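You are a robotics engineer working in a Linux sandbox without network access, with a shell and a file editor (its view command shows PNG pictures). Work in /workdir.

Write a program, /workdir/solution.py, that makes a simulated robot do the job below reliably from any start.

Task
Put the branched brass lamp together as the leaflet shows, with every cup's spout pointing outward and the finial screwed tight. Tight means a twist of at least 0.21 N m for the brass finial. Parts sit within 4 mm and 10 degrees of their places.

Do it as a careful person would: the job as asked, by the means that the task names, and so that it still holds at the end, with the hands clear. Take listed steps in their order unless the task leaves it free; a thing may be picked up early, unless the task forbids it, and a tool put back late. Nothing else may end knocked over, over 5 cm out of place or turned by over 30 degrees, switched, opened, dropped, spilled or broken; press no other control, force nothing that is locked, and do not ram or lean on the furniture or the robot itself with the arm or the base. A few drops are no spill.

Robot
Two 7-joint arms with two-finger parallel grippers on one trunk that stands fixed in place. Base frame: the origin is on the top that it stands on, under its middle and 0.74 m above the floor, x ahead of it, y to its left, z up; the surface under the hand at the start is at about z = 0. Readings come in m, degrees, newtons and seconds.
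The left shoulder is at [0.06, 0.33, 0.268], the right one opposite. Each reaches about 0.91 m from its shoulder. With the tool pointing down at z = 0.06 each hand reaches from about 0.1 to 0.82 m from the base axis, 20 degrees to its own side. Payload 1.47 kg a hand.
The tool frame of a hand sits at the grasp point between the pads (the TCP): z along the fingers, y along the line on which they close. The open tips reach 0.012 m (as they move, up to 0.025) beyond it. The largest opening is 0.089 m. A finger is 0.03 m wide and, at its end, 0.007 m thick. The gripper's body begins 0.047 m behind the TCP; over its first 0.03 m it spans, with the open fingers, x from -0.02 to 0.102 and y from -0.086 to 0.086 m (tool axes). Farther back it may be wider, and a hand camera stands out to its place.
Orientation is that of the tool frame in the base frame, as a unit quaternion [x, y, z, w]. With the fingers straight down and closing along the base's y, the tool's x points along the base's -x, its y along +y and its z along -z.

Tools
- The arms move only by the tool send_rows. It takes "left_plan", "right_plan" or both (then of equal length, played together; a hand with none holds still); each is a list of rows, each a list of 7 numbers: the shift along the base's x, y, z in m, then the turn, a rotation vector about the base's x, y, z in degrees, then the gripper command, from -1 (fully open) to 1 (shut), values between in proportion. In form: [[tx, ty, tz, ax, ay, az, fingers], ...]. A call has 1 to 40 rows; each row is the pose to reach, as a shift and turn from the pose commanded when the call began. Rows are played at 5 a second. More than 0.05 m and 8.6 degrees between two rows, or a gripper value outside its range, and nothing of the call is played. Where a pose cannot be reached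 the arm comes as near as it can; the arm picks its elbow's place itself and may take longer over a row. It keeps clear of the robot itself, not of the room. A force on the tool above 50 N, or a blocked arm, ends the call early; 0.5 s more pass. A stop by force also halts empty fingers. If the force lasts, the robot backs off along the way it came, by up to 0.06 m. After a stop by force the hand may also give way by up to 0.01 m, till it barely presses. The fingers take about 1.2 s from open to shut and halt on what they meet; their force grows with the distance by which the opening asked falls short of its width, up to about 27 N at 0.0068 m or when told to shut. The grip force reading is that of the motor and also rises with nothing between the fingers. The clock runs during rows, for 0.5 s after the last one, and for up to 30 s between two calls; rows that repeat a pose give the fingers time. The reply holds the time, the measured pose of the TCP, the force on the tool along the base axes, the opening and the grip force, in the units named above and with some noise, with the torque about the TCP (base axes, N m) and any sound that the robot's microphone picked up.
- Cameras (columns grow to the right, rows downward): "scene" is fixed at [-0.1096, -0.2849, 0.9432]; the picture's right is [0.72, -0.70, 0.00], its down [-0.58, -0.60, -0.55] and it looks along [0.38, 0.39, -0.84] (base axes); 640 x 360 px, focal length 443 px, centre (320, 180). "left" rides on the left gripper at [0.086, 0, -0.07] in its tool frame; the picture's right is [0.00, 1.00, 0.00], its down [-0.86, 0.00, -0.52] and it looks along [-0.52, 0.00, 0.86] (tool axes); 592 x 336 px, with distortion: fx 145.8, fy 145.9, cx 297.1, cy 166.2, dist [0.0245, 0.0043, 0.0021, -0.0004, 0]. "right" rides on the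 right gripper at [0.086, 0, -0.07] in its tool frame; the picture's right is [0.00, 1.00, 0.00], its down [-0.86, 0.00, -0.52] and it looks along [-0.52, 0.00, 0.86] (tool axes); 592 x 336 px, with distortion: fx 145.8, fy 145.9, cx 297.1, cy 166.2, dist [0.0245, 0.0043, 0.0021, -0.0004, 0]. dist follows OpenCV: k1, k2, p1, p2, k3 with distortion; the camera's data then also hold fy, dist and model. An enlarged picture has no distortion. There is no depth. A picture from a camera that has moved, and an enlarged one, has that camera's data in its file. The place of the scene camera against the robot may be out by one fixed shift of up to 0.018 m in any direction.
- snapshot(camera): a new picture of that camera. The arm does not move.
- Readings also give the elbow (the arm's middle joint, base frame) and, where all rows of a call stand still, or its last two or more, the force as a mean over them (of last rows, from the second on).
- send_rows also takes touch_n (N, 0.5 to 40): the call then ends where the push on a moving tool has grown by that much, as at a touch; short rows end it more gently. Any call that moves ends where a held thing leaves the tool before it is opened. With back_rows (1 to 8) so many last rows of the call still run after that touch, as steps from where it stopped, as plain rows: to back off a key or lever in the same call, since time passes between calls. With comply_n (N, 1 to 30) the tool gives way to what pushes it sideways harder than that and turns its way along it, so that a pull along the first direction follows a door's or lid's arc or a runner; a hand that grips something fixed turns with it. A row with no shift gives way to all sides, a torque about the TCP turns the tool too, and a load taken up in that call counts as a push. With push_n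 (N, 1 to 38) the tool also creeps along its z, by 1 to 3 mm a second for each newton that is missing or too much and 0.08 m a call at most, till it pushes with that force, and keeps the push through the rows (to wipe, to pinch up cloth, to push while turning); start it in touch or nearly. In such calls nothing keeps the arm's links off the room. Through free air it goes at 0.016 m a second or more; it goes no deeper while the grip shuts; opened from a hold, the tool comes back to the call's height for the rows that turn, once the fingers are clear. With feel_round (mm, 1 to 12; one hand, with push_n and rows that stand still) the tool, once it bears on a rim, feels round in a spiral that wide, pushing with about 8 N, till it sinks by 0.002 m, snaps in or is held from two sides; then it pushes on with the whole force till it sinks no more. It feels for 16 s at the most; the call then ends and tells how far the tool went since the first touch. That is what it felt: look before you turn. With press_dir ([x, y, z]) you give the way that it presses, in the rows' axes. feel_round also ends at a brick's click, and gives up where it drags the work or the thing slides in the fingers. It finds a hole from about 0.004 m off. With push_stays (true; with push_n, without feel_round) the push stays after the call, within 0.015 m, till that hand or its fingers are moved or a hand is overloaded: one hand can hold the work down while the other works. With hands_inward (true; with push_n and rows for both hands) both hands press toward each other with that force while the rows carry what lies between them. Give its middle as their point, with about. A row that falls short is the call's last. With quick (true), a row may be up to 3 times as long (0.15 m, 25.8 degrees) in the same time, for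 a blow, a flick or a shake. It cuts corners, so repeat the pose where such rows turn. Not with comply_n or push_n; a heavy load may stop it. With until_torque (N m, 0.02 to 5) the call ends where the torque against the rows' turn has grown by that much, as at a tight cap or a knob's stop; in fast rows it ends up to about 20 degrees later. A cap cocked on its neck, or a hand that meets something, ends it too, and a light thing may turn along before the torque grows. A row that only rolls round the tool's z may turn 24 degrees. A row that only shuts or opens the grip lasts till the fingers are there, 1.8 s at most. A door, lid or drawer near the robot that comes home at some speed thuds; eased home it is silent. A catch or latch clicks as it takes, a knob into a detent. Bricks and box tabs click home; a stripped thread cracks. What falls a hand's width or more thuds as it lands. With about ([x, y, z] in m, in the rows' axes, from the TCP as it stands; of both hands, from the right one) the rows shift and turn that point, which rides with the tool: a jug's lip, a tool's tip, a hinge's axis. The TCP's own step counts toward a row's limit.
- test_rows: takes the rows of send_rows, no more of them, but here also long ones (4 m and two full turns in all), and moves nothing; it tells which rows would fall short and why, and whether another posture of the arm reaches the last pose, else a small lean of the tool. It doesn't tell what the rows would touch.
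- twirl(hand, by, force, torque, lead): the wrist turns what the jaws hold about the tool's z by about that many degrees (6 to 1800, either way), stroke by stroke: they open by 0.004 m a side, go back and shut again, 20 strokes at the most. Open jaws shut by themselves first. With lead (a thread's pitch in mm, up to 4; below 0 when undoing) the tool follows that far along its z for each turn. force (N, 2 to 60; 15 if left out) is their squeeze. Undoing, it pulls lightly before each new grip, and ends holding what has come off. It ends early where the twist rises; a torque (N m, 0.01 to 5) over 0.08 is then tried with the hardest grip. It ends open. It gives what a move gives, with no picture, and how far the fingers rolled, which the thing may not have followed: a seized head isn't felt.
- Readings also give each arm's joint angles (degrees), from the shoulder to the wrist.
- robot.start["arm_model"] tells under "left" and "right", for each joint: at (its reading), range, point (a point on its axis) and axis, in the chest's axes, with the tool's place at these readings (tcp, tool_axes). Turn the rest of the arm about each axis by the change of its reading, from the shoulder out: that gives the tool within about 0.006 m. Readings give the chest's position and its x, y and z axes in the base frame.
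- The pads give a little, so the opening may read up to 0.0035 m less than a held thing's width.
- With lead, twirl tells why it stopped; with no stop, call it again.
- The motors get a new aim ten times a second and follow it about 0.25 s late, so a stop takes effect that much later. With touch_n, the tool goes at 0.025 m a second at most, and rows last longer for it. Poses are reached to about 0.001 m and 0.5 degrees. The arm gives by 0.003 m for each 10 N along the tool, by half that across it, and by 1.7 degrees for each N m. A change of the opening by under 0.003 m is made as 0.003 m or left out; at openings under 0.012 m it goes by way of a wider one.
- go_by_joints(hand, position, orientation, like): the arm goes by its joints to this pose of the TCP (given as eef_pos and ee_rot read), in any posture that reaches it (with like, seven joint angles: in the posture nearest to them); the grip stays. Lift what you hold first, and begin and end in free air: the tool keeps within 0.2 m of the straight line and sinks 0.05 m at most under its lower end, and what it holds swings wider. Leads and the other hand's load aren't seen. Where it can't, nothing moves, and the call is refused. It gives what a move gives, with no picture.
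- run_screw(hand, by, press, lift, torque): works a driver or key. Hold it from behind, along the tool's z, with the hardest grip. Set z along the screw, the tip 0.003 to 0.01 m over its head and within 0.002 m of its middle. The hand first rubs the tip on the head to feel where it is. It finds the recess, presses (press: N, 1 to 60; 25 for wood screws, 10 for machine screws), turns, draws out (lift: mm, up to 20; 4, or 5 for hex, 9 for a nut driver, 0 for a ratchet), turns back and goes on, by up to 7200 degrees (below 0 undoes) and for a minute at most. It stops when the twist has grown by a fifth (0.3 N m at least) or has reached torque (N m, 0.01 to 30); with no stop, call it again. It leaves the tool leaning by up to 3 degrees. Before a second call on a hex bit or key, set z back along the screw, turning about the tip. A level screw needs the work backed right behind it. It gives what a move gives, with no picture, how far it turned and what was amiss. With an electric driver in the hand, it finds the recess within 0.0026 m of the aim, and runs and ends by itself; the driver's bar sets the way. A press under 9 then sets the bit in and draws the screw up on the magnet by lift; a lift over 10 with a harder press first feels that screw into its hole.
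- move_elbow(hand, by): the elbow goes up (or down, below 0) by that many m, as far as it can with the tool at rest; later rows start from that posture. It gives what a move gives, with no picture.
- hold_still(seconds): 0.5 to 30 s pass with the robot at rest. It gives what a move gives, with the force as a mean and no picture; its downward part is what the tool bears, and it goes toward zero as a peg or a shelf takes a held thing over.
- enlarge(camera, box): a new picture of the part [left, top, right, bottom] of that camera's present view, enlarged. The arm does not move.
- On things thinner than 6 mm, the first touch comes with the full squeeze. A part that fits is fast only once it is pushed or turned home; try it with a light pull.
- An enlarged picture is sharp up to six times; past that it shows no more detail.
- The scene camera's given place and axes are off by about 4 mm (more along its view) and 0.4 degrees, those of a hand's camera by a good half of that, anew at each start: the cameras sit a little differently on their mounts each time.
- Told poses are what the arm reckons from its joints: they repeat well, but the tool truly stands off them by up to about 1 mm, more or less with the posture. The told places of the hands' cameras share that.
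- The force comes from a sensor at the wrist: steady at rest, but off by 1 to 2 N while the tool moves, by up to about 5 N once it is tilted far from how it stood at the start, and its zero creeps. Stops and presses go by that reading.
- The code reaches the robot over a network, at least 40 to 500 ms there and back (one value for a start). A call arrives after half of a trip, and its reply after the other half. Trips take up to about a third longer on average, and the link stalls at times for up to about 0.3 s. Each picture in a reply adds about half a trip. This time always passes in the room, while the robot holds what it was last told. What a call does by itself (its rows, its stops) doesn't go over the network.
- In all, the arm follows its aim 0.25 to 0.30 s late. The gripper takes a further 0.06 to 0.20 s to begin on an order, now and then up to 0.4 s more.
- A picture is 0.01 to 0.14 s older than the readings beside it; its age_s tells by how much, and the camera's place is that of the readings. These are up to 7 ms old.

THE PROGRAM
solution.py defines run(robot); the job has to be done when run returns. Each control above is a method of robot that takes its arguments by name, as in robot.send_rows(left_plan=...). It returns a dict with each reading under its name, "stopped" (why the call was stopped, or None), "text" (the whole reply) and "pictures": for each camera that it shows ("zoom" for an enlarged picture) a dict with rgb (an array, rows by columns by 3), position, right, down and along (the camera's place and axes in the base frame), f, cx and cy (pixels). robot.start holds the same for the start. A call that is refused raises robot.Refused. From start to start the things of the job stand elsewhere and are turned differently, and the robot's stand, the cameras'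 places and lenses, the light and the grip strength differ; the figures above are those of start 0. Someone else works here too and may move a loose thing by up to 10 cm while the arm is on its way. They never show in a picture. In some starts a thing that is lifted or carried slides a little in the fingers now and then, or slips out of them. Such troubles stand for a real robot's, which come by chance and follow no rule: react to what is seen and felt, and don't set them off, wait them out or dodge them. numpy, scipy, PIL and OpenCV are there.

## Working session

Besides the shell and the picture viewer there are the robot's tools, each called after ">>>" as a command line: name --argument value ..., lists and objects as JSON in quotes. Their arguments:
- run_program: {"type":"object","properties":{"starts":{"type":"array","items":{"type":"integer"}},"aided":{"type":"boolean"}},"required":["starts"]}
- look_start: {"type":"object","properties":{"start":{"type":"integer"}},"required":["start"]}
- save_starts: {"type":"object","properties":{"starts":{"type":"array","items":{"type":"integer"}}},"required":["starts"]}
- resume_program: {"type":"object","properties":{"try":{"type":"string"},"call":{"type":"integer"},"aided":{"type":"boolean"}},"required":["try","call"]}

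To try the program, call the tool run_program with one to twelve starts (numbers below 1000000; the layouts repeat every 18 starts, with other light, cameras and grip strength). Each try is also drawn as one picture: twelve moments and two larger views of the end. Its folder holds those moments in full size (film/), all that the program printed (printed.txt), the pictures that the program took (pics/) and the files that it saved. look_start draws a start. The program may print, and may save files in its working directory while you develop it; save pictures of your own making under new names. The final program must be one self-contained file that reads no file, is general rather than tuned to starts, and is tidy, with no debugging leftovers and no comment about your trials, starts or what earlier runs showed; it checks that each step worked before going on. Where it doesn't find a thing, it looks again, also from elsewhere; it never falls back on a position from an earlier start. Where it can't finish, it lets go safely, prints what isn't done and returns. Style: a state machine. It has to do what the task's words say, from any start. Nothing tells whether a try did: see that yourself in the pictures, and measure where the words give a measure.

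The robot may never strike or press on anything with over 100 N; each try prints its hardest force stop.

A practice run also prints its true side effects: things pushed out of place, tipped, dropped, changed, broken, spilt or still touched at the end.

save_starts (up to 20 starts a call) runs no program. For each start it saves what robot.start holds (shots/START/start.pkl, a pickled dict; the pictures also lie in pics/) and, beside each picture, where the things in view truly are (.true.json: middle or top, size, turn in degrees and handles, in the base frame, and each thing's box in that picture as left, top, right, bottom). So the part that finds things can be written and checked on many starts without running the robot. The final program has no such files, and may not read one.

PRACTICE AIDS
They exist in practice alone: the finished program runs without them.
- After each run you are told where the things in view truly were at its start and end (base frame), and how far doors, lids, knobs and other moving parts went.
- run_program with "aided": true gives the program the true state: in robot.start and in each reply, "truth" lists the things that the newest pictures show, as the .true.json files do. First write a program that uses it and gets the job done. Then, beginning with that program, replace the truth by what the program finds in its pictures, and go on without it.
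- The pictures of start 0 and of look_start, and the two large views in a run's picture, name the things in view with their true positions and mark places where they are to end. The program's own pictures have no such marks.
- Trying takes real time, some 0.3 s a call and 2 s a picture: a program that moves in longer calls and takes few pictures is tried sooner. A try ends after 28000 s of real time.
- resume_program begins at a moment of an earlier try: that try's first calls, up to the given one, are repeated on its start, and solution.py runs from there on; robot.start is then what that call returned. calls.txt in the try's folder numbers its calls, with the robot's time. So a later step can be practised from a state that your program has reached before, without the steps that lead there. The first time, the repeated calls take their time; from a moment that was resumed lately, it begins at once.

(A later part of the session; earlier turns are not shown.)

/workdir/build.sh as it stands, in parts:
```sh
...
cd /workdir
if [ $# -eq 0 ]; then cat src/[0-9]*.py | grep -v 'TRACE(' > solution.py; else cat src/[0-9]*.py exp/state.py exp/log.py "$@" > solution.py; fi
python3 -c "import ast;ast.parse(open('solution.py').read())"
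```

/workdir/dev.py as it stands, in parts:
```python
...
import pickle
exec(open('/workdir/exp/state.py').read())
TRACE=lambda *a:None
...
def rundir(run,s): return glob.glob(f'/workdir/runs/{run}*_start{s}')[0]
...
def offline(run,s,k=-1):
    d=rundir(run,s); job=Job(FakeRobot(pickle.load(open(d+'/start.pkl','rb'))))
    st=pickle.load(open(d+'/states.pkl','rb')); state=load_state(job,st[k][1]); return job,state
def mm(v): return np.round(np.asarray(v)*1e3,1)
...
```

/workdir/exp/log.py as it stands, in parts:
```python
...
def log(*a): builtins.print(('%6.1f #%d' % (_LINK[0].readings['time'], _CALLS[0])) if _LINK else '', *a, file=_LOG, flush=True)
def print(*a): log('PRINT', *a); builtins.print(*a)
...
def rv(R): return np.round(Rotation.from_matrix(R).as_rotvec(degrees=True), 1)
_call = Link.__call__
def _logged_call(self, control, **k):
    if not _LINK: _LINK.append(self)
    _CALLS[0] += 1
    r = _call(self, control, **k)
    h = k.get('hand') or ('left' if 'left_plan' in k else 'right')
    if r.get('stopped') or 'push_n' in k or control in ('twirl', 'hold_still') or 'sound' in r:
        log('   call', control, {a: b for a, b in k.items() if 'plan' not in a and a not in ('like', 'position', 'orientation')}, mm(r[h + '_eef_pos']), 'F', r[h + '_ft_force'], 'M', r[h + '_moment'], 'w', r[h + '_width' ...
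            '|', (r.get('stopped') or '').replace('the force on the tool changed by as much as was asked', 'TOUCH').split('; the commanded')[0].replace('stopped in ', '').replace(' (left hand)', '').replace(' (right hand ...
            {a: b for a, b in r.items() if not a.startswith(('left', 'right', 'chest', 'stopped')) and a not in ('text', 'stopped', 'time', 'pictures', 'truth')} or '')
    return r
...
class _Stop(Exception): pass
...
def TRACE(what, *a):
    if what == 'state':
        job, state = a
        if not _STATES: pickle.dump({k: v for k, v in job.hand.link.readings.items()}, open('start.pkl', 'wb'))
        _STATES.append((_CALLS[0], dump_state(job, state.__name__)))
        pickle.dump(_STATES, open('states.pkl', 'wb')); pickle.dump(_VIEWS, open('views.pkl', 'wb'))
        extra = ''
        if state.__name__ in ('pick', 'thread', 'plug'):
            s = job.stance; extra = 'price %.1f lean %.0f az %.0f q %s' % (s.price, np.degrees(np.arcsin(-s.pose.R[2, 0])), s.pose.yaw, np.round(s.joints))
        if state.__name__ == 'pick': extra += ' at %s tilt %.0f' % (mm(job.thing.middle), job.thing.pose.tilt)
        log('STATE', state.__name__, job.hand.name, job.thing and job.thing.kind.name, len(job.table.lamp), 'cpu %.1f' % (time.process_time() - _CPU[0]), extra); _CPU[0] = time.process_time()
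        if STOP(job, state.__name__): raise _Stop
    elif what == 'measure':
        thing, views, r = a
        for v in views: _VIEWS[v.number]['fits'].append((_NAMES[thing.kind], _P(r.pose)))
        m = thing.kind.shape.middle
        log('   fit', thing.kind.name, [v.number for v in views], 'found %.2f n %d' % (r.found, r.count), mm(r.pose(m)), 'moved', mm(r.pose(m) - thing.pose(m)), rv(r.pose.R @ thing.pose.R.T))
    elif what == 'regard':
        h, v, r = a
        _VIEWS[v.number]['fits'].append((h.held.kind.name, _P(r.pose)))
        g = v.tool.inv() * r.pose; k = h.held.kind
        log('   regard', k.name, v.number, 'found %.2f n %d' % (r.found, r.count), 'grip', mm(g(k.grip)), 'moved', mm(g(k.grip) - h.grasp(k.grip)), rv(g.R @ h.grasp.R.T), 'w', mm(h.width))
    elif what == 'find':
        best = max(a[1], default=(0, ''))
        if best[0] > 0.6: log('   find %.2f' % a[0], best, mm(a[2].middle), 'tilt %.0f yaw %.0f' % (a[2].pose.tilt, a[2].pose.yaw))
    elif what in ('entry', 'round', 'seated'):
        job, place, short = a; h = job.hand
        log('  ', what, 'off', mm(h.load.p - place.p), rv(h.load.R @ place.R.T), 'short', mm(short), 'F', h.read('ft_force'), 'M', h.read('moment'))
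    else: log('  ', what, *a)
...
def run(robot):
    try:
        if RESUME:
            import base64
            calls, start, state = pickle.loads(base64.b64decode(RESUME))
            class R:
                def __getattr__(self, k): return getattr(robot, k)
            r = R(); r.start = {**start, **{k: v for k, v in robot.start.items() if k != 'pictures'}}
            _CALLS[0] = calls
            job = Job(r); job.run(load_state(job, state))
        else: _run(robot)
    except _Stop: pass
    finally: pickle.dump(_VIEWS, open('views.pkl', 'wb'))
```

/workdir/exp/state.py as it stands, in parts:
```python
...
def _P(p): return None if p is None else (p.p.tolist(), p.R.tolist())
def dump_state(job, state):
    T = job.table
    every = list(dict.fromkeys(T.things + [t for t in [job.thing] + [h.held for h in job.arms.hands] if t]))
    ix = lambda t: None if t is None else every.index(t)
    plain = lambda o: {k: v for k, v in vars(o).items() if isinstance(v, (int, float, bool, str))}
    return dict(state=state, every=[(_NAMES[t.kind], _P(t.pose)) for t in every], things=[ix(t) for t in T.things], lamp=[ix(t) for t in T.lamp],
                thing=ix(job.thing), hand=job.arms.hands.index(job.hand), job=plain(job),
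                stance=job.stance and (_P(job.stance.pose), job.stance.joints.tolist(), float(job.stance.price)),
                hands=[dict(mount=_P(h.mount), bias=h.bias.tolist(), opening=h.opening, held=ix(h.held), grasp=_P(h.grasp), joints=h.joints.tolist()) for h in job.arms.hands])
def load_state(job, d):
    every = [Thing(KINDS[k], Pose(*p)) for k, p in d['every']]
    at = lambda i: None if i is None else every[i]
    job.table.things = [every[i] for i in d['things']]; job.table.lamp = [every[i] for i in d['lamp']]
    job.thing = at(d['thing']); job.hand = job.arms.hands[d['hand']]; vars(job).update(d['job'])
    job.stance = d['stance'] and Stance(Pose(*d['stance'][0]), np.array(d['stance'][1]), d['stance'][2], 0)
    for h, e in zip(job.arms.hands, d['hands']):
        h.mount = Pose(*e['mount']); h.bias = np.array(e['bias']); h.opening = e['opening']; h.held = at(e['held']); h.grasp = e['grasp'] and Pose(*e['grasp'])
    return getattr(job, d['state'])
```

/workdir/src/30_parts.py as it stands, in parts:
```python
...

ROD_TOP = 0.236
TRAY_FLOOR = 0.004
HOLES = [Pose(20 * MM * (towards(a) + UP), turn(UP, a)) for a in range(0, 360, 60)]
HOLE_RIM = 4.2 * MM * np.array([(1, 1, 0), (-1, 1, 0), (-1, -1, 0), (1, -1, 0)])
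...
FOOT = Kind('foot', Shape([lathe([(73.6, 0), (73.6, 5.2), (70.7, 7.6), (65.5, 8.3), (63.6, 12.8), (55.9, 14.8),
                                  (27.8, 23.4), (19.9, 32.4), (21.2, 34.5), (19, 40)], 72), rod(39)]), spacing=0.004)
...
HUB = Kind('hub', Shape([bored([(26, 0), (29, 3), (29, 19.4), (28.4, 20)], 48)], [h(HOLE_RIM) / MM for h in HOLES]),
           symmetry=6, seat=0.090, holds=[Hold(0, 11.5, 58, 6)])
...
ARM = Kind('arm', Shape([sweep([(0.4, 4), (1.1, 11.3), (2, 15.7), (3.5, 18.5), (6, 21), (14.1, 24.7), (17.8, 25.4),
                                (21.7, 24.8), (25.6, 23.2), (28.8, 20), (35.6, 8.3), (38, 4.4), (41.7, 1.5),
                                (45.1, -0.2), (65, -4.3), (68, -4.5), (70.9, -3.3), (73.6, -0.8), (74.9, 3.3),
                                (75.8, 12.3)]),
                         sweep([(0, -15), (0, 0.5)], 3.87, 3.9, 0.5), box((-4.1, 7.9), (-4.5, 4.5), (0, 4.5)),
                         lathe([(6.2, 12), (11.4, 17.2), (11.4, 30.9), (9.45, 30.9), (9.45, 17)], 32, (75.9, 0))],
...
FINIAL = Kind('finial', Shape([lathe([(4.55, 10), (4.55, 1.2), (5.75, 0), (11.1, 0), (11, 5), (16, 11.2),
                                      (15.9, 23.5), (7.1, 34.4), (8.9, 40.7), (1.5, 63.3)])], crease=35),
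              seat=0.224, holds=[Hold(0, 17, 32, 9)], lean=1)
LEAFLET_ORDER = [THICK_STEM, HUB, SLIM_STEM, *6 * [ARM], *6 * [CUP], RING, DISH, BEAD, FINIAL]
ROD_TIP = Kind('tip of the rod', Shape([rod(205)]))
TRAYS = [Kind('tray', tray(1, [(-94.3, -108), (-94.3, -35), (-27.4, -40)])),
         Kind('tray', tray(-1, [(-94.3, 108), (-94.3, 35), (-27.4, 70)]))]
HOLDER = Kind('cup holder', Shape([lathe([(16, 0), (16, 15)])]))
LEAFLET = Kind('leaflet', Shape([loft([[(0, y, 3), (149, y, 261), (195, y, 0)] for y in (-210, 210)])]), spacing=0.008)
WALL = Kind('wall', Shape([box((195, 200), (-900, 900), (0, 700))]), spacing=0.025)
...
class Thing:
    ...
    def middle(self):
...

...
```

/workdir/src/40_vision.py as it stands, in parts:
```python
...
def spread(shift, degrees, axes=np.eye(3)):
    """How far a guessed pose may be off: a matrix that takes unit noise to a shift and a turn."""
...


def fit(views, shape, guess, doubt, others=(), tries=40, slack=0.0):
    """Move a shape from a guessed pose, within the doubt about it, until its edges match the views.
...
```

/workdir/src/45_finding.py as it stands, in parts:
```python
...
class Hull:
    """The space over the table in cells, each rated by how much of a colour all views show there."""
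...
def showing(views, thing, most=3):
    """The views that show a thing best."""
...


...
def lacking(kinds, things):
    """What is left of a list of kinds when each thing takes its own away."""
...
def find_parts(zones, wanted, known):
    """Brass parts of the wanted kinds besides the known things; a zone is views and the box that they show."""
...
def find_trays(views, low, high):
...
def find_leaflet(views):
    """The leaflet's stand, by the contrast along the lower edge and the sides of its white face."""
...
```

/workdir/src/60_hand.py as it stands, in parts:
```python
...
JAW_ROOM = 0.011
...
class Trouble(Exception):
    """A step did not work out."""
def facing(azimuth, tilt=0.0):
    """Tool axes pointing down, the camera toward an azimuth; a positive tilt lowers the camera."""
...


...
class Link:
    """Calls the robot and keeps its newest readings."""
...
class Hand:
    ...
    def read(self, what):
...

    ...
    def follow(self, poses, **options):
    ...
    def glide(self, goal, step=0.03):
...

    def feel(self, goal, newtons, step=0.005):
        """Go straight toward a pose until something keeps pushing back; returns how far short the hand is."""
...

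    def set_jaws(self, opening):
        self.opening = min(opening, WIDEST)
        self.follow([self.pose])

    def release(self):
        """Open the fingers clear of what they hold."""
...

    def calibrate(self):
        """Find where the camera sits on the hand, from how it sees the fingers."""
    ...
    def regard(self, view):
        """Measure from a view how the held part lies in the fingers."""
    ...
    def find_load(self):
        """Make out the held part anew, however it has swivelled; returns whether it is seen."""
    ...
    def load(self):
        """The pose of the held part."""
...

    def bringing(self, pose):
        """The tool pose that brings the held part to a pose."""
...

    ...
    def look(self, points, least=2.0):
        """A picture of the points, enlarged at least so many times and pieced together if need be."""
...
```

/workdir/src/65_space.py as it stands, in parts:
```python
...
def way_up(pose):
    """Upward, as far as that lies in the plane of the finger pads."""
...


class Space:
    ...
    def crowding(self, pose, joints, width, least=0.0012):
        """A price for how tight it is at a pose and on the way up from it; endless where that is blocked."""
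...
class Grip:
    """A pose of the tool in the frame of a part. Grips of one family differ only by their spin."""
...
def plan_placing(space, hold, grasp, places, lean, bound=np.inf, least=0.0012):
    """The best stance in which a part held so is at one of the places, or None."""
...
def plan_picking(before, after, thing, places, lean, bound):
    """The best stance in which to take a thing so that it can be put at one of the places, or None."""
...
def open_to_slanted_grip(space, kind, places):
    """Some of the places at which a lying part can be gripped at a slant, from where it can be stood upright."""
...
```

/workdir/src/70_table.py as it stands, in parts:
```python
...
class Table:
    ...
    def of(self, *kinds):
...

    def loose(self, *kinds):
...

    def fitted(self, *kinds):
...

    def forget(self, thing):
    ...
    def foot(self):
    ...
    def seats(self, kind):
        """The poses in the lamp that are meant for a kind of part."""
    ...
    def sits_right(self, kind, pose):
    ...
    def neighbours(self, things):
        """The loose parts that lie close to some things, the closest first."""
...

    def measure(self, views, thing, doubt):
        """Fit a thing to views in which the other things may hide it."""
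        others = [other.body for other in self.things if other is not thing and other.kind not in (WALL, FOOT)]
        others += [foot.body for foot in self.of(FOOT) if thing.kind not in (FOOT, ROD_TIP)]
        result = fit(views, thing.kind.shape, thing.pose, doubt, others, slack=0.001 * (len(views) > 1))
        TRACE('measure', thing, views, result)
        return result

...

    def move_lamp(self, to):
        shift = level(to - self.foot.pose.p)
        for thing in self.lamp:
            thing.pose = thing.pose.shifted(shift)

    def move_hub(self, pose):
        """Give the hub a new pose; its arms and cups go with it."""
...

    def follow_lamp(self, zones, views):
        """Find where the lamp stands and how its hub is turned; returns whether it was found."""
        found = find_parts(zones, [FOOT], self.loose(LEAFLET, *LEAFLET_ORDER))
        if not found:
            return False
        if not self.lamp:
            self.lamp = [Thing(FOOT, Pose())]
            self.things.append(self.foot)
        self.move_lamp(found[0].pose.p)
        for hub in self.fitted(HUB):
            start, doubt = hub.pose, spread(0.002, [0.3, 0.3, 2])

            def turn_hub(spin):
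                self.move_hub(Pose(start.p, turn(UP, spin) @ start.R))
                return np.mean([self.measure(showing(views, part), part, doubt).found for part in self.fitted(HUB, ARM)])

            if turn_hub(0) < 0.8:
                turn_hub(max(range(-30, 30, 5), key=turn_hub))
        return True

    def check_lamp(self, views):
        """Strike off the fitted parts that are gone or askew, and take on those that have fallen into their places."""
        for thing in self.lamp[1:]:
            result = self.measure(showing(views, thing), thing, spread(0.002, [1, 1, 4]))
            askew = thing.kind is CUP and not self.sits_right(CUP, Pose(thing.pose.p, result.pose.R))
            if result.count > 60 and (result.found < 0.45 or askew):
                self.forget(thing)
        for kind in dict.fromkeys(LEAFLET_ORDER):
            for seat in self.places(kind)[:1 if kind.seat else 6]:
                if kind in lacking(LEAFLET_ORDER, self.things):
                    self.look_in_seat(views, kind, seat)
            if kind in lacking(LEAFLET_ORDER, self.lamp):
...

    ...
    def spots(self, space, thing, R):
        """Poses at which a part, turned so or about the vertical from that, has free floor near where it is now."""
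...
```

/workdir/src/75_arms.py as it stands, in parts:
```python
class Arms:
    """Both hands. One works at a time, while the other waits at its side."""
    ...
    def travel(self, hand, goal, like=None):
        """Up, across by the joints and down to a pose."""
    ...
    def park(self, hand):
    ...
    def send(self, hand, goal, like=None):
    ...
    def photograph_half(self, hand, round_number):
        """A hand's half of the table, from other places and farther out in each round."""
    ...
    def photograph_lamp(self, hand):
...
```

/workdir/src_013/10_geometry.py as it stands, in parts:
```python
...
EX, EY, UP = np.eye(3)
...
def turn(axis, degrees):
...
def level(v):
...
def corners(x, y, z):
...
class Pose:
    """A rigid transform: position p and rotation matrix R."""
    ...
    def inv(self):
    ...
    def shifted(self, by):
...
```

```bash
cd /workdir && python3 - <<'E'
p='src/70_table.py'; s=open(p).read()
a=s.index('    def follow_lamp('); b=s.index('    def check_lamp(')
s=s[:a]+'''    def foot_guesses(self, zones):
        """Where the foot may stand: where it stood, else wherever the views show enough brass."""
        yield from [foot.pose.p for foot in self.fitted(FOOT)]
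        guesses = [guess for views, low, high in zones
                   for guess in Hull(views, 'brass', low, high, self.of(LEAFLET)).guesses(FOOT, False)]
        yield from [thing.pose.p for _, thing in sorted(guesses, key=lambda guess: -guess[0])[:6]]

    def follow_lamp(self, zones, views):
        """Find where the lamp stands and how its hub is turned; returns whether it was found."""
        before = [foot.pose.p for foot in self.fitted(FOOT)]
        for guess in self.foot_guesses(zones):
            if not self.lamp:
                self.lamp = [Thing(FOOT, Pose())]
                self.things.append(self.foot)
            self.move_lamp(guess)
            result = self.measure(showing(views, self.foot), self.foot, spread([0.004, 0.004, 0.002], [0.3, 0.3, 0]))
            if result.found > 0.7:
                self.move_lamp(result.pose.p)
                for hub in self.fitted(HUB):
                    self.follow_hub(views, hub.pose)
                return True
        for place in before:
            self.move_lamp(place)
        return False

    def follow_hub(self, views, start):
        def turn_hub(spin):
            self.move_hub(Pose(start.p, turn(UP, spin) @ start.R))
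            return np.mean([self.measure(showing(views, part), part, spread(0.002, [0.3, 0.3, 2])).found
                            for part in self.fitted(HUB, ARM)])

        if turn_hub(0) < 0.8:
            turn_hub(max(sorted(range(-30, 30, 5), key=abs), key=turn_hub))

'''+s[b:]
open(p,'w').write(s)

p='src/60_hand.py'; s=open(p).read()
s=s.replace('''    def set_jaws(self, opening):''','''    def twirl(self, degrees, torque):
        """Turn what is between the fingers along its thread; returns whether it withstands the torque."""
        reply = self.link('twirl', hand=self.name, by=degrees, force=20, torque=torque,
                          lead=float(np.copysign(THREAD_PITCH, degrees)))
        self.opening = self.width
        return 'rose to the torque' in (reply['stopped'] or ''), abs(reply.get('fingers rolled', 0))

    def set_jaws(self, opening):''')
s=s.replace('''thread; returns whether it withstands the torque."""''','''thread; returns whether the torque was reached, and the turn."""''')
open(p,'w').write(s)
p='src/30_parts.py'; s=open(p).read()
s=s.replace("ROD_TOP = 0.236\n","ROD_TOP = 0.236\nTHREAD_PITCH = 1.25\n")
open(p,'w').write(s)

p='exp/state.py'; s=open(p).read()
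s=s.replace("float(job.stance.price)),","float(job.stance.price), _H(job.stance.hold)),")
s=s.replace("grasp=_P(h.grasp),","grasp=_P(h.grasp), hold=_H(h.hold),")
s=s.replace("def dump_state","_HOLDS = [h for k in dict.fromkeys(LEAFLET_ORDER) for h in k.holds]\ndef _H(h): return h and _HOLDS.index(h)\ndef dump_state")
s=s.replace("    for h, e in zip(job.arms.hands, d['hands']):\n","    if job.stance and len(d['stance']) > 3 and d['stance'][3] is not None: job.stance.hold = _HOLDS[d['stance'][3]]\n    for h, e in zip(job.arms.hands, d['hands']):\n        h.hold = _HOLDS[e['hold']] if e.get('hold') is not None else (every[e['held']].kind.holds[0] if e['held'] is not None else None)\n")
s=s.replace("job.table.things = [every[i] for i in d['things']]","job.table.things = [every[i] for i in d['things'] if every[i].kind is not HOLDER]")
open(p,'w').write(s)
p='exp/log.py'; s=open(p).read()
s=s.replace("mm(g(k.grip)), 'moved', mm(g(k.grip) - h.grasp(k.grip))","mm(g(h.hold.point)), 'moved', mm(g(h.hold.point) - h.grasp(h.hold.point))")
s=s.replace("extra += ' at %s tilt %.0f' % (mm(job.thing.middle), job.thing.pose.tilt)","extra += ' at %s tilt %.0f hold %d' % (mm(job.thing.middle), job.thing.pose.tilt, job.thing.kind.holds.index(s.hold))")
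s=s.replace("('pick', 'thread', 'plug'):","('pick', 'thread', 'plug') and job.stance:")
s=s.replace("h = k.get('hand') or ('left' if 'left_plan' in k else 'right')","h = k.get('hand') or ('left' if 'left_plan' in k else 'right' if 'right_plan' in k else _LAST[0]); _LAST[0] = h")
s=s.replace("_call = Link.__call__","_call = Link.__call__; _LAST = ['left']")
s=s.replace("job = Job(r); job.run(load_state(job, state))","job = Job(r); job.run(load_state(job, state))")
open(p,'w').write(s)
E
cat > src/80_job.py <<'E'
# ---------------------------------------------------------------- the job

HOVER = 0.06
TIGHT = 0.3
PATIENCE = 24


def around(thing, margin=0.01):
    """The corners of a box round a thing."""
    points = thing.kind.shape.points
    return thing.pose(corners(*np.c_[points.min(0) - margin, points.max(0) + margin]))


class Job:
    """The state machine: each state is a method that returns the next state, or None at the end.

    prepare -> survey -> choose -> pick -> carry -> thread or plug -> let_go or screw -> choose ... -> inspect
    A part that cannot be fitted as it is held goes by set_down; every Trouble leads to recover.
    """

    def __init__(self, robot):
        self.arms = Arms(Link(robot))
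        self.table = self.arms.table
        self.hand = self.arms.hands[0]
        self.thing = None
        self.stance = None
        self.tight = False
        self.inspected = False
        self.most_fitted = 0
        self.patience, self.troubles, self.surveys = PATIENCE, 0, 0

    @property
    def to_do(self):
        return lacking(LEAFLET_ORDER, self.table.lamp)

    def run(self, state):
        while state and self.patience > 0:
            TRACE('state', self, state)
            try:
                state = state()
            except Trouble as trouble:
                print(f'{state.__name__}: {trouble}')
                self.troubles += 1
                self.patience -= 2
                state = self.recover
        self.finish()

    def take_on(self, thing):
        """Count a part as fitted; a lamp that has grown renews the patience."""
        self.table.lamp.append(thing)
        self.inspected = False
        if len(self.table.lamp) > self.most_fitted:
            self.most_fitted = len(self.table.lamp)
            self.patience, self.troubles, self.surveys = PATIENCE, 0, 0
            for hand in self.arms.hands:
                hand.failed = []

    # ------------------------------------------------------------ looking

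    def prepare(self):
        """Lift both hands clear, take them to their sides and calibrate their cameras."""
        for hand in self.arms.hands:
            hand.glide(hand.pose.shifted(0.06 * UP))
            hand.glide(Pose([min(hand.pose.p[0], 0.5), hand.pose.p[1], 0.39], hand.pose.R))
        for hand in sorted(self.arms.hands, key=lambda hand: -hand.side * hand.pose.p[1]):
            for y, azimuth in [(0.55, 165), (0.45, 120), (0.5, 0)]:
                self.arms.travel(hand, Pose([0.36, y * hand.side, 0.4], facing(azimuth * hand.side)))
                if hand.calibrate():
                    break
        return self.survey

    def survey(self):
        """Look over the whole table, make sure of what is known and find what is missing."""
        table = self.table
        zones = [self.arms.photograph_half(hand, self.surveys) for hand in (self.hand, self.arms.other(self.hand))]
        views = zones[0][0] + zones[1][0]
        self.surveys += 1
        self.patience -= 2
        if not table.of(LEAFLET):
            leaflet = find_leaflet([zone[0][-1] for zone in zones])
            table.things += [leaflet, Thing(WALL, leaflet.pose)]
        trays = [tray for zone in zones for tray in find_trays(*zone)]
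        if len(trays) >= len(table.of(*TRAYS)):
            table.things = [thing for thing in table.things if thing.kind not in TRAYS] + trays
        for thing in table.loose(*LEAFLET_ORDER):
            if not table.refit(showing(views, thing), thing):
                table.forget(thing)
        if not table.follow_lamp(zones, views):
            print('survey: the foot of the lamp is not in sight')
            return self.survey
        table.check_lamp(views)
        known = table.of(LEAFLET, FOOT, *LEAFLET_ORDER)
        table.things += find_parts(zones, lacking(LEAFLET_ORDER, known + [self.hand.held] * bool(self.hand.held)), known)
        return self.carry if self.hand.held else self.choose

    def inspect(self):
        """Look at the lamp from all round: where it stands, and whether its parts sit right."""
        zone = self.arms.photograph_lamp(self.hand)
        self.patience -= 1
        if not self.table.follow_lamp([zone], zone[0]):
            return self.survey
        self.table.check_lamp(zone[0])
        self.inspected = True
        return self.carry if self.hand.held else self.choose

    # ------------------------------------------------------------ taking a part

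    def in_lamp(self, hand, thing):
        """Like upright and lying: the places that a part may be put at, and how far the hand may lean on it."""
        return self.table.places(thing.kind), thing.kind.lean

    def upright(self, hand, thing):
        return self.table.spots(self.arms.space(hand, thing), thing, turn(EY, 6.5 * (thing.kind is ARM))), 60

    def lying(self, hand, thing):
        space = self.arms.space(hand, thing)
        places = [pose for roll in (-90, 90) for pose in self.table.spots(space, thing, turn(EX, roll))]
        return open_to_slanted_grip(space, thing.kind, places), 180

    def options(self, wanted):
        """What to take next and where to put it, best first; what is in the way of the wanted parts is moved."""
        wanted.sort(key=lambda thing: (thing is not self.thing) * np.linalg.norm(thing.middle - self.table.foot.middle))
        covered = [thing for thing in wanted if self.table.covered(thing)]
        aims = [self.in_lamp, self.upright, self.lying]
        yield from [(thing, aim) for aim in aims for thing in wanted if thing not in covered]
        yield from [(thing, aim) for thing in self.table.neighbours(wanted) for aim in aims[1:]]
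        yield from [(thing, aim) for aim in aims for thing in covered]

    def choose(self):
        """Decide which part comes next, which hand takes it and how."""
        if not self.to_do:
            return self.reach_finial if not self.tight else self.inspect if not self.inspected else None
        self.patience -= 1
        wanted = self.table.loose(self.to_do[0])
        if not wanted:
            print(f'choose: no {self.to_do[0].name} is in sight')
            return self.survey
        for thing, aim in self.options(wanted):
            bound, choice = np.inf, None
            for hand in sorted(self.arms.hands, key=lambda hand: -hand.side * thing.middle[1]):
                extra = 0.3 * (hand is not self.hand) + 6 * max(-hand.side * thing.middle[1], 0)
                if extra < bound:
                    stance = plan_picking(self.arms.space(hand), self.arms.space(hand, thing), thing,
                                          *aim(hand, thing), bound - extra)
                    if stance:
                        bound, choice = stance.price + extra, (hand, thing, stance)
            if choice:
                self.hand, self.thing, self.stance = choice
                return self.pick
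        raise Trouble(f'no way was found to take the {self.to_do[0].name}')

    def pick(self):
        """Make sure of the part from close by, grip it and lift it."""
        hand, thing, table = self.hand, self.thing, self.table
        kind, hold, lift = thing.kind, self.stance.hold, HOVER * way_up(self.stance.pose)
        grip = thing.pose.inv() * self.stance.pose
        hand.hold = hold
        hand.set_jaws(hold.width + JAW_ROOM)
        self.arms.send(hand, self.stance.pose.shifted(lift), self.stance.joints)
        view = hand.look(around(thing, 0.03))
        if not table.refit([view], thing):
            print(f'pick: the {kind.name} is not where it was')
            hand.failed.append(self.stance.pose)
            table.forget(thing)
            return self.survey
        for other in table.loose(*TRAYS, *LEAFLET_ORDER):
            if other is not thing and np.linalg.norm(other.middle - thing.middle) < other.kind.shape.radius + 0.07:
                table.adjust([view], other)
        pose = thing.pose * grip
        if self.arms.space(hand).crowding(pose, self.stance.joints, hold.width + JAW_ROOM, 0.0002) == np.inf:
            return self.choose
        hand.glide(pose.shifted(0.75 * lift))
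        if hand.feel(pose, 4) > 0.002:
            raise Trouble(f'the hand met something on its way to the {kind.name}')
        hand.set_jaws(0)
        if abs(hand.width - hold.width + 0.001) > 0.003:
            raise Trouble(f'the fingers missed the {kind.name}')
        grasp = hand.pose.inv() * thing.pose
        hand.held, hand.grasp = thing, grasp.shifted(-grasp(hold.point)[1] * EY)
        table.forget(thing)
        hand.glide(hand.pose.shifted(lift), 0.012)
        hand.regard(hand.look(around(Thing(kind, hand.load))))
        return self.carry

    def carry(self):
        """Take the held part over the lamp, if it is the next one and can be fitted as it is held."""
        hand, kind = self.hand, self.hand.held.kind
        places = self.table.places(kind) if self.to_do[:1] == [kind] else []
        self.stance = plan_placing(self.arms.space(hand), hand.hold, hand.grasp, places, kind.lean + 6, least=0.0004)
        if not self.stance:
            return self.set_down
        lowest = (self.stance.pose * hand.grasp)(kind.shape.points)[:, 2].min()
        self.arms.send(hand, self.stance.pose.shifted((ROD_TOP + 0.025 - lowest) * UP), self.stance.joints)
        return self.thread if kind.seat else self.plug

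    # ------------------------------------------------------------ fitting it

    def lose_lamp(self):
        print('the lamp is not where it was')
        self.hand.failed.append(self.stance.pose)
        return self.inspect

    def thread(self):
        """Find the tip of the rod from two sides and lower the held part over it."""
        hand, kind, over = self.hand, self.hand.held.kind, self.hand.pose
        tip = Thing(ROD_TIP, self.table.foot.pose)
        views = []
        for side in (-1, 1):
            hand.glide(over.shifted(level(over.R @ [-0.03, 0.045 * side, 0])))
            views.append(hand.look(np.vstack([around(tip), around(Thing(kind, hand.load))]), 3))
            hand.regard(views[-1])
        if kind is FINIAL and np.linalg.norm(hand.grasp(np.outer([0, 0.03], UP))[:, :2], axis=1).max() > 0.0018:
            return self.set_down
        result = self.table.measure(views, tip, spread([0.004, 0.004, 0.001], [0.1, 0.1, 0]), tries=100, slack=0)
        if result.found < 0.65:
            return self.lose_lamp()
        self.table.move_lamp(result.pose(ROD_TOP * UP))
        place = Pose(self.table.seats(kind)[0].p, turn(UP, hand.load.yaw))
        self.enter(place.shifted((ROD_TOP - kind.seat) * UP), 0.0045 if kind is FINIAL else 0.003)
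        if kind is FINIAL:
            self.thing.pose, hand.held = hand.load, None
            self.table.things.append(self.thing)
            self.take_on(self.thing)
            self.tight = False
            return self.screw
        self.seat(place)
        return self.let_go

    def plug(self):
        """Find the hole in the hub or the socket of the arm, and lower the held part into it."""
        hand, kind, table = self.hand, self.hand.held.kind, self.table
        place = self.stance.pose * hand.grasp
        support = min(table.fitted(HUB if kind is ARM else ARM), key=lambda part: np.linalg.norm(part.middle - place.p))
        seat = support.pose.inv() * place
        view = hand.look(around(table.foot, 0.03))
        result = table.measure([view], table.foot, spread([0.003, 0.003, 0.0005], [0.1, 0.1, 0]))
        if result.found < 0.55:
            return self.lose_lamp()
        table.move_lamp(result.pose.p)
        views = []
        for height in (0.06, 0.028 if kind is ARM else 0.04):
            hand.glide(hand.bringing((support.pose * seat).shifted(height * UP)))
            views.append(hand.look(np.vstack([around(support), around(Thing(kind, hand.load))]), 3))
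            hand.regard(views[-1])
            doubt = spread([0.0015, 0.0015, 0.001], [0.2, 0.2, 4] if kind is ARM else [2, 2, 3])
            result = table.measure(views, support, doubt)
            if result.found < 0.55:
                return self.lose_lamp()
            if kind is ARM:
                table.move_hub(result.pose)
            support.pose = result.pose
        place = support.pose * seat
        place = Pose(place.p, turn(UP, place.yaw))
        self.enter(place.shifted((0.015 if kind is ARM else 0.014) * UP))
        self.seat(place)
        return self.let_go

    def enter(self, mouth, allowed=0.003):
        """Lower the held part past the pose at which it meets its mate, and feel for the way in if it catches."""
        hand = self.hand
        hand.glide(hand.bringing(mouth.shifted(0.012 * UP)))
        hand.glide(hand.bringing(mouth.shifted(0.004 * UP)))
        short = hand.feel(hand.bringing(mouth.shifted(-0.006 * UP)), 2.5, 0.002)
        TRACE('entry', self, mouth, short)
        if short > allowed:
            hand.follow([hand.pose] * 2, push_n=8, feel_round=3, press_dir=[0, 0, -1])
            TRACE('round', self, mouth, short)
            if hand.load.p[2] > mouth.p[2] - 0.001:
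                raise Trouble(f'the {hand.held.kind.name} does not go in')

    def seat(self, place):
        """Lower the held part until it is borne, which has to be at its place."""
        hand, kind = self.hand, self.hand.held.kind
        for height, newtons, step in [(0.006, 8, 0.005), (-0.005, 3, 0.002)]:
            goal = hand.pose.shifted((place.p[2] + height - hand.load.p[2]) * UP)
            if goal.p[2] < hand.pose.p[2] - 0.001 and hand.feel(goal, newtons, step) > 0.002:
                break
        TRACE('seated', self, place, 0)
        if abs(hand.load.p[2] - place.p[2]) > 0.0035:
            raise Trouble(f'the {kind.name} does not come to rest at its place')

    def leave(self):
        """Release the held part and back away; returns whether it is then seen where it was left."""
        hand, thing = self.hand, self.hand.held
        thing.pose = hand.load
        hand.release()
        self.table.things.append(thing)
        hand.glide(hand.pose.shifted(HOVER * way_up(hand.pose)), 0.012)
        if self.table.refit([hand.look(around(thing), 3)], thing):
            return True
        print(f'the {thing.kind.name} is not where it was put')
        self.table.forget(thing)
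        return False

    def let_go(self):
        """Release the fitted part and see that it sits right; if not, it will be gripped anew."""
        if not self.leave():
            return self.survey
        if self.table.sits_right(self.thing.kind, self.thing.pose):
            self.take_on(self.thing)
        else:
            print(f'let_go: the {self.thing.kind.name} sits askew')
        return self.choose

    def screw(self):
        """Turn the finial down its thread, until it is at its seat and a new grip turns it no further."""
        hand, finial = self.hand, self.table.fitted(FINIAL)[0]
        self.patience -= 1
        firm, turned = hand.twirl(1080, TIGHT)
        finial.pose = Pose([*finial.pose.p[:2], hand.load.p[2]])
        if not self.table.refit([hand.look(around(finial), 3)], finial):
            raise Trouble('the finial is not seen on the rod')
        if firm and turned < 15 and finial.pose.p[2] < FINIAL.seat + 0.003:
            self.tight = True
            hand.glide(hand.pose.shifted(0.075 * UP), 0.012)
            return self.choose
        if firm and turned < 15:
            print('screw: the finial binds above its seat')
            hand.twirl(-360, 2 * TIGHT)
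        elif abs(finial.pose.p[2] - hand.load.p[2]) > 0.003:
            hand.glide(hand.pose.shifted((finial.pose.p[2] - hand.load.p[2]) * UP))
        return self.screw

    def reach_finial(self):
        """Bring the open fingers round a finial that is on the rod but not yet tight."""
        hand, finial = self.hand, self.table.fitted(FINIAL)[0]
        hand.hold = FINIAL.holds[0]
        hand.grasp = Grip(hand.hold, 0, 1, 0, 0).pose.inv()
        hand.set_jaws(hand.hold.width + JAW_ROOM)
        self.arms.send(hand, hand.bringing(Pose(finial.pose.p + 0.07 * UP)))
        if not self.table.refit([hand.look(around(finial), 3)], finial):
            raise Trouble('the finial is not seen on the rod')
        if hand.feel(hand.bringing(Pose(finial.pose.p)), 4) > 0.002:
            raise Trouble('the hand met something on its way to the finial')
        return self.screw

    # ------------------------------------------------------------ other ways out

    def set_down(self):
        """Put the held part on a free spot, from where it can be gripped anew."""
        hand, thing = self.hand, self.hand.held
        thing.pose, space = hand.load, self.arms.space(hand)
        for aim in (self.upright, self.lying, lambda *_: (self.table.spots(space, thing, thing.pose.R), 180)):
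            self.stance = plan_placing(space, hand.hold, hand.grasp, aim(hand, thing)[0], 180, least=0.0004)
            if self.stance:
                break
        else:
            raise Trouble(f'there is no free spot for the {thing.kind.name}')
        place = self.stance.pose * hand.grasp
        self.arms.send(hand, self.stance.pose.shifted(0.05 * UP), self.stance.joints)
        if hand.find_load():
            hand.glide(hand.bringing(place.shifted(0.01 * UP)))
        hand.feel(hand.bringing(place.shifted(-0.004 * UP)), 1.5, 0.002)
        return self.choose if self.leave() else self.survey

    def get_clear(self):
        """Let things settle, open the fingers unless they hold a part, and back away gently."""
        hand = self.hand
        hand.link('hold_still', seconds=1)
        if hand.empty:
            hand.held = None
        if not hand.held and hand.hold:
            hand.set_jaws(max(hand.width, hand.hold.width) + JAW_ROOM)
        if hand.pose.p[2] < 0.33:
            hand.feel(hand.pose.shifted(HOVER * way_up(hand.pose)), 10)

    def recover(self):
        """Get clear after a trouble and try again, each time going further back."""
        hand = self.hand
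        if self.stance:
            hand.failed.append(self.stance.pose)
        self.get_clear()
        if not hand.held:
            return self.survey
        if not hand.find_load():
            return self.set_down
        return [self.set_down, self.carry, self.inspect][self.troubles % 3]

    def finish(self):
        """Put down what is still held, take the hands clear and tell what is not done."""
        try:
            if self.patience <= 0:
                self.get_clear()
            if self.hand.held:
                self.set_down()
            for hand in (self.hand, self.arms.other(self.hand)):
                self.arms.park(hand)
        except Trouble as trouble:
            print(f'finish: {trouble}')
        undone = [f'{self.to_do.count(kind)} x {kind.name} not fitted' for kind in dict.fromkeys(self.to_do)]
        undone += ['finial not screwed tight'] * (not self.tight)
        print('Not done: ' + ', '.join(undone) if undone else 'The lamp is put together and its finial is tight.')


def run(robot):
    job = Job(robot)
    job.run(job.prepare)
E
python3 - <<'E'
p='/workdir/src/70_table.py'; s=open(p).read()
a=s.index('    def measure('); b=s.index('    def move_lamp(')
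s=s[:a]+'''    def measure(self, views, thing, doubt, tries=40, slack=0.001):
        """Fit a thing to views in which the other things may hide it."""
        others = [other.body for other in self.things if other is not thing and other.kind is not WALL
                  and not (other.kind is FOOT and thing.kind is ROD_TIP)]
        result = fit(views, thing.kind.shape, thing.pose, doubt, others, tries, slack * (len(views) > 1))
        TRACE('measure', thing, views, result)
        return result

    def adjust(self, views, thing, doubt=None):
        """Correct the pose of a thing from views, if it is found there; returns whether it is."""
        if doubt is None:
            upright = thing.pose.tilt < 3 and thing.kind is not ARM
            doubt = spread([0.003, 0.003, 0.0007], [0.3, 0.3, 3]) if upright else spread([0.003, 0.003, 0.0015], 3)
        result = self.measure(views, thing, doubt)
        if result.found > 0.62:
            thing.pose = result.pose
        return result.found > 0.62

    def refit(self, views, thing):
        """Like adjust, for a thing that may also have rolled or tipped a little."""
        return self.adjust(views, thing) or self.adjust(views, thing, spread([0.004, 0.004, 0.003], 8))

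'''+s[b:]
open(p,'w').write(s)
E
cat > t17.py <<'E'
from dev import *
run=sys.argv[1]; verbose=len(sys.argv)>3
def desc(s): return 'p%.1f lean %3.0f az %4.0f q %s'%(s.price,np.degrees(np.arcsin(-s.pose.R[2,0])),s.pose.yaw,np.round(s.joints).astype(int))
for s in eval(sys.argv[2]):
    st=pickle.load(open(rundir(run,s)+'/states.pkl','rb'))
    job,_=offline(run,s,[i for i,(c,d) in enumerate(st) if d['state']=='choose'][0]); T=job.table; print('start',s); n=0; t00=time.time(); worst=0; downs=0
    while job.to_do and n<32:
        n+=1; t0=time.time()
        if not T.loose(job.to_do[0]): break
        try: job.choose()
        except Trouble as e: print('  TROUBLE',e,[(mm(t.middle),round(t.pose.tilt),round(t.pose.yaw)) for t in T.loose(job.to_do[0])]); break
        h,t,st=job.hand,job.thing,job.stance; k=t.kind; g=st.pose.inv()*t.pose; T.things.remove(t); t1=time.time(); hold=st.hold
        pl=k is job.to_do[0] and plan_placing(job.arms.space(h),hold,g,T.places(k),k.lean+6,least=.0004); where='lamp'; was=(mm(t.middle).astype(int),round(t.pose.tilt))
        if not pl:
            for aim in (job.upright,job.lying):
                pl=plan_placing(job.arms.space(h),hold,g,aim(h,t)[0],180,least=.0004); where=aim.__name__
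                if pl: break
            downs+=1
        if not pl: print('NO PLACE'); break
        t.pose=pl.pose*g; T.things.append(t)
        if where=='lamp': T.lamp.append(t)
        if verbose or st.price>5 or where!='lamp' or h.side*was[0][1]<-60: print('  %-10s %-5s %4.1fs'%(k.name,h.name,t1-t0),*was,desc(st),'h%d'%k.holds.index(hold),mm(g(hold.point)),'->',where,mm(t.middle).astype(int) if where!='lamp' else '',desc(pl))
    print('  done',len(T.lamp),'downs',downs,'%.0fs'%(time.time()-t00),flush=True)
E
(python3 t17.py 011 '[0,1,2,3,4]' > o1.txt 2>&1 & python3 t17.py 011 '[5,6,7,8]' > o2.txt 2>&1; python3 t17.py 013 '[9,10,13,14]' >> o2.txt 2>&1; wait); cat o1.txt o2.txt | cut -c1-230
```

```text
start 0
  arm        right  3.5s [ 237 -292   13] 97 p8.0 lean  34 az  -18 q [ -4 -10  -1 166  19  56   0] h2 [ 8.   0.  22.1] -> lying [ 151 -107   11] p0.9 lean  30 az   60 q [ 65   0   0 154   3  56   3]
  arm        left   1.0s [ 151 -107   11] 90 p5.0 lean -50 az  150 q [  62   53    5   78   23   92 -152] h0 [-8.   0.  19.5] -> upright [421 392  23] p0.5 lean  40 az   -5 q [-12  34   0 104  -3  83 -14]
  arm        left   1.7s [424 597  13] 90 p2.1 lean  -0 az  -10 q [-43  21   1 125   5  38 -57] h0 [-0.   0.  19.5] -> lying [151 -97  11] p0.6 lean   0 az  180 q [  77   20    0  128    0   32 -103]
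  arm        left   1.3s [346 613   9] 90 p5.1 lean  40 az   47 q [-46  41   1  94   7  85   1] h0 [ 8.   0.  19.5] -> upright [151 562  19] p1.5 lean -50 az  172 q [-44  20  -2 135 -31  71 154]
  arm        left   3.7s [151 -97  11] 90 p1.5 lean  10 az   -0 q [ 71  22   3 125  14  38  62] h0 [ 0.   0.  19.5] -> lying [431 492  15] p0.3 lean  10 az   -0 q [-16  15  -1 132  -4  42 -14]
  arm        left   0.5s [431 492  15] 90 p3.8 lean  40 az   -0 q [-12  37  -1 100  -8  82 -10] h0 [ 8.   0.  19.5] -> upright [431 492  23] p1.3 lean -50 az  142 q [ -7  44  -4  92 -24  88 146]
  cup        left   0.7s [257 -70  19] 0 p0.3 lean  10 az  -45 q [ 62  19   1 124   4  47  14] h0 [-0.  -0.  14.7] -> lamp  p0.1 lean  10 az  -60 q [ 37   0   0 126  -4  64 -21]
  done 20 downs 6 38s
start 1
  arm        right  1.1s [162 119  17] 8 p1.5 lean  19 az -162 q [ 92  22  -5 122 -29  40 -86] h0 [-8.   0.  15.9] -> lamp  p0.2 lean  20 az   45 q [ 35   3   0 126  -4  71  -8]
  cup        right  0.4s [260 110  20] 0 p0.2 lean  10 az   44 q [ 64  24   1 115   4  50  18] h0 [-0.  -0.  14.7] -> lamp  p0.1 lean  10 az   60 q [ 42   5   0 120  -3  65 -16]
  ring       right  5.8s [330 110  11] 0 p2.3 lean  20 az   75 q [ 61  38  -1  94  -5  67 -12] h0 [ 8.  -0.  20.5] -> lamp  p0.6 lean  20 az   15 q [ 42  -7  -1 128   9  77  23]
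  done 20 downs 0 26s
start 2
  arm        right  0.3s [ 239 -336   13] 63 p6.8 lean  43 az -113 q [-46 -12  -2 173  53  53  20] h0 [ 8.   0.  19.5] -> lamp  p0.5 lean -20 az   30 q [ 76  12  -3 120 -23  35  61]
  arm        left   0.7s [334 533  10] 70 p3.5 lean  20 az  -27 q [-30  16  -2 132 -16  50 -45] h0 [ 8.   0.  19.5] -> upright [403 274  23] p1.3 lean -50 az -112 q [ -13   31    3  115   32   77 -147]
  cup        left   0.7s [ 261 -122   19] 0 p0.4 lean  10 az  -44 q [ 64  26   1 113   4  51  18] h0 [ 0.  -0.  14.7] -> lamp  p0.2 lean  10 az   15 q [ 21 -17  -1 143   6  62  32]
  done 20 downs 1 23s
start 3
  arm        left   1.8s [186 354  17] 12 p7.6 lean  28 az   13 q [-12 -17   0 168   1  57   0] h1 [-0.  -0.  18.9] -> upright [418 214  23] p0.4 lean  34 az   30 q [  4  23   2 120  20  67  23]
  arm        right  2.1s [ 365 -505    8] 90 p2.0 lean   0 az -109 q [-32   6   1 150   4  19  74] h0 [ 0.   0.  19.5] -> lying [418 224  15] p0.2 lean  -0 az  150 q [ 58  43   0  87   0  49 -92]
  arm        left   4.1s [418 224  15] 90 p2.1 lean  20 az  -30 q [ 23  12   0 135  -3  52  -5] h0 [ 8.   0.  19.5] -> lying [418 214  15] p0.7 lean  20 az   90 q [  9  10   5 142  41  29  67]
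  arm        left   0.9s [418 214  15] 90 p6.4 lean  40 az  -90 q [ 39  26  -4 120 -34  64 -32] h0 [ 8.   0.  19.5] -> upright [418 214  23] p1.3 lean -50 az -112 q [  -7   32    4  114   37   74 -143]
  cup        left   0.4s [ 216 -221   19] 0 p0.5 lean  20 az    8 q [64 37  5 97 21 53 62] h0 [ 0.  -0.  14.7] -> lamp  p0.2 lean  20 az -120 q [ 71  15  -1 107 -16  72 -43]
  ring       right  5.5s [335 144  10] 0 p2.3 lean  20 az  105 q [ 67  41  -3  91 -12  64 -34] h0 [ 8.  -0.  20.5] -> lamp  p0.2 lean  20 az    0 q [ 43   2   0 119  14  75  37]
  done 19 downs 4 37s
start 4
  arm        left   4.1s [363 400  12] 91 p7.4 lean  23 az -117 q [-13  -3  -3 161 -68  19 -67] h2 [ 8.  -0.  20.9] -> lying [380 308  15] p0.9 lean  20 az  -90 q [  8  -1  -1 155 -38  34 -51]
  arm        left   0.5s [380 308  15] 90 p3.8 lean  40 az   -0 q [ -1  27   0 117  -1  76  -1] h0 [ 8.  -0.  19.5] -> upright [350 258  23] p1.4 lean -50 az -112 q [ -11   23    2  128   34   72 -150]
  TROUBLE no way was found to take the arm [(array([216.9, 506.7,   5.5]), 91, -159)]
  done 9 downs 2 21s
start 5
  arm        left   0.7s [196 342  17] 7 p5.1 lean  21 az   -4 q [ 15 -27   1 175  -4  54  13] h0 [-0.  -0.  19.5] -> lamp  p0.2 lean  20 az  -45 q [ 60   9   0 118   5  73  13]
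  arm        right  3.5s [ 247 -303   26] 72 p2.7 lean  27 az  -25 q [ -5 -15  -2 166  29  54   0] h0 [ 0.  -0.  19.5] -> lying [403 285  15] p0.5 lean  10 az  120 q [ 65  59  -2  59  -7  68 -53]
  arm        left   0.7s [403 285  15] 90 p3.7 lean -50 az  120 q [ 32  29  -2 118 -22  79 163] h0 [-8.   0.  19.5] -> upright [413 335  23] p0.5 lean  40 az   -5 q [ -7  31   0 108   1  81  -9]
  cup        left   0.7s [ 259 -121   19] 0 p0.2 lean  10 az  -45 q [ 64  26   1 113   4  51  17] h0 [ 0.  -0.  14.7] -> lamp  p0.1 lean  10 az  -60 q [ 45  10   0 113  -3  67 -14]
  done 20 downs 2 31s
start 6
  arm        right  2.6s [ 128 -188   18] 8 p5.7 lean  37 az   30 q [ 37 -11  -1 167  14  61  -2] h0 [ 0.   0.  19.5] -> upright [361 243  23] p0.8 lean  37 az  -26 q [45 43  9 91 39 54 54]
  arm        right  0.4s [361 243  23] 6 p0.3 lean  10 az  119 q [ 71  41  -3  88 -12  52 -44] h0 [-0.   0.  15.9] -> lamp  p0.1 lean  10 az   15 q [ 62  12   1 114   8  61  43]
  cup        right  0.8s [211 210  18] 0 p0.7 lean  10 az  -29 q [ 69  30   3 109  13  40  91] h0 [ 0.   0.  14.7] -> lamp  p0.1 lean  10 az   15 q [ 52  16   1 105   6  67  34]
  cup        left   0.9s [ 212 -245   20] 0 p0.9 lean  20 az   33 q [ 64  35   6 103  25  41  83] h0 [-8.   0.  14.7] -> lamp  p0.2 lean  20 az -105 q [ 75   8   0 116 -10  73 -26]
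  dish       left   3.4s [ 375 -191   18] 0 p0.7 lean   0 az  -97 q [ 59  40   0  92   0  48 -37] h0 [ 0.   0.  17.9] -> lamp  p0.2 lean   0 az   -0 q [ 55 -16   0 135   0  61  55]
  done 19 downs 1 32s
start 7
  arm        right  0.9s [ 515 -221    9] 90 p5.0 lean  40 az  -14 q [ 5 49  1 79  6 92 16] h0 [ 8.  -0.  19.5] -> upright [ 482 -366   19] p1.2 lean -50 az   82 q [ -30   36    5  108   41   72 -138]
  arm        left   1.5s [176 450  17] 7 p5.8 lean  46 az  102 q [-82  -6  -1 166  24  64   3] h0 [ 8.   0.  15.9] -> upright [412 323  23] p1.1 lean  46 az   -6 q [ -5  31   0 110   0  86  -7]
  cup        left   0.4s [ 234 -111   21] 0 p0.3 lean  10 az  -21 q [ 65  21   1 120   9  46  39] h0 [-0.  -0.  14.7] -> lamp  p0.1 lean  10 az -120 q [ 53   2   0 124 -11  58 -61]
  dish       left   4.1s [ 401 -110   16] 0 p1.0 lean  -0 az  -90 q [ 53  31   0 107   0  41 -37] h0 [ 0.  -0.  17.9] -> lamp  p0.2 lean   0 az  -60 q [ 38 -17   0 136   0  61 -22]
  done 20 downs 2 25s
start 8
  cup        left   0.4s [ 263 -122   20] 0 p0.2 lean  10 az  -27 q [ 63  25   1 114   7  49  32] h0 [ 0.   0.  14.7] -> lamp  p0.1 lean  10 az  -90 q [ 48  12   0 110  -7  65 -39]
  done 20 downs 0 24s
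start 9
  arm        left   0.7s [191 376  23] 2 p5.8 lean  19 az   54 q [-25 -28  -2 173  11  52  19] h0 [-0.   0.  19.5] -> lamp  p0.1 lean  20 az  -30 q [ 49  16   0 108   7  75  17]
  cup        left   0.4s [ 262 -113   21] 0 p0.2 lean  10 az  -45 q [ 64  25   1 114   4  50  17] h0 [ 0.  -0.  14.7] -> lamp  p0.1 lean  10 az  -15 q [ 30   0   0 125   3  65  13]
  done 20 downs 0 24s
start 10
  arm        left   1.5s [142 523  10] 72 p3.8 lean  28 az   63 q [-77  -3   0 158   0  54 -12] h0 [ 8.   0.  19.5] -> lying [367 372  15] p0.7 lean  10 az  -30 q [-12   0   0 153 -12  35 -32]
  arm        left   0.5s [367 372  15] 90 p6.6 lean -50 az  -30 q [ -39    0    0  165   98   46 -161] h0 [-8.   0.  19.5] -> upright [377 422  23] p0.5 lean  40 az   -5 q [-17  28  -1 113  -6  79 -16]
  cup        left   8.0s [ 199 -116   20] 0 p1.6 lean  10 az -146 q [ 79  19  -2 125 -13  41 -59] h0 [-0.  -0.  14.7] -> lamp  p1.3 lean  10 az  -30 q [ 37 -54   0 166   1  78   7]
  done 20 downs 2 34s
start 13
  arm        right  0.4s [341 156  17] 8 p0.4 lean  20 az  103 q [ 73  36  -4  98 -18  59 -24] h0 [-0.  -0.  15.9] -> lamp  p0.2 lean  20 az   -0 q [ 58  19   2 105  18  67  51]
  arm        left   0.3s [ 306 -101   18] 7 p0.3 lean  10 az  -73 q [ 69  25  -2 114 -10  49   1] h0 [-0.  -0.  15.9] -> lamp  p0.1 lean  10 az   -0 q [ 58   3   0 126  10  56  53]
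  cup        right  1.5s [211 213  19] 0 p2.0 lean  10 az  -29 q [ 70  30   3 108  13  41  92] h0 [ 8.   0.  14.7] -> lamp  p0.1 lean  10 az   -0 q [ 52  13   1 109   9  64  49]
  ring       right  4.5s [281 213  11] 0 p2.0 lean  20 az   75 q [69 53 -1 67 -2 79 -6] h0 [ 8.   0.  20.5] -> lamp  p0.3 lean  20 az   -0 q [ 54   1   0 120  17  72  46]
  done 20 downs 0 24s
start 14
  arm        right  0.5s [ 139 -430    9] 90 p6.9 lean  40 az  -90 q [-70  -1   0 161  21  59   4] h0 [ 8.   0.  19.5] -> upright [355 247  23] p2.5 lean -50 az  158 q [  38   50   11   85   47   65 -136]
  cup        left   1.2s [ 204 -156   19] 0 p0.9 lean -10 az   15 q [ 80  23  -3 120 -14  39 103] h0 [ 0.   0.  14.7] -> lamp  p0.2 lean -10 az   30 q [ 50  -4   0 133 -13  51  88]
  cup        right  1.0s [208 212  19] 0 p0.9 lean  20 az  -15 q [ 64  33   5 104  24  48  67] h0 [ 0.   0.  14.7] -> lamp  p0.3 lean  20 az  120 q [ 78   6   0 119 -14  71 -36]
  ring       right  6.2s [278 211  10] 0 p1.8 lean   0 az   75 q [ 68  37   0 100   0  44  -7] h0 [ 0.  -0.  20.5] -> lamp  p0.8 lean  -0 az   45 q [ 57 -14   0 137   0  57  13]
  done 20 downs 1 27s
```

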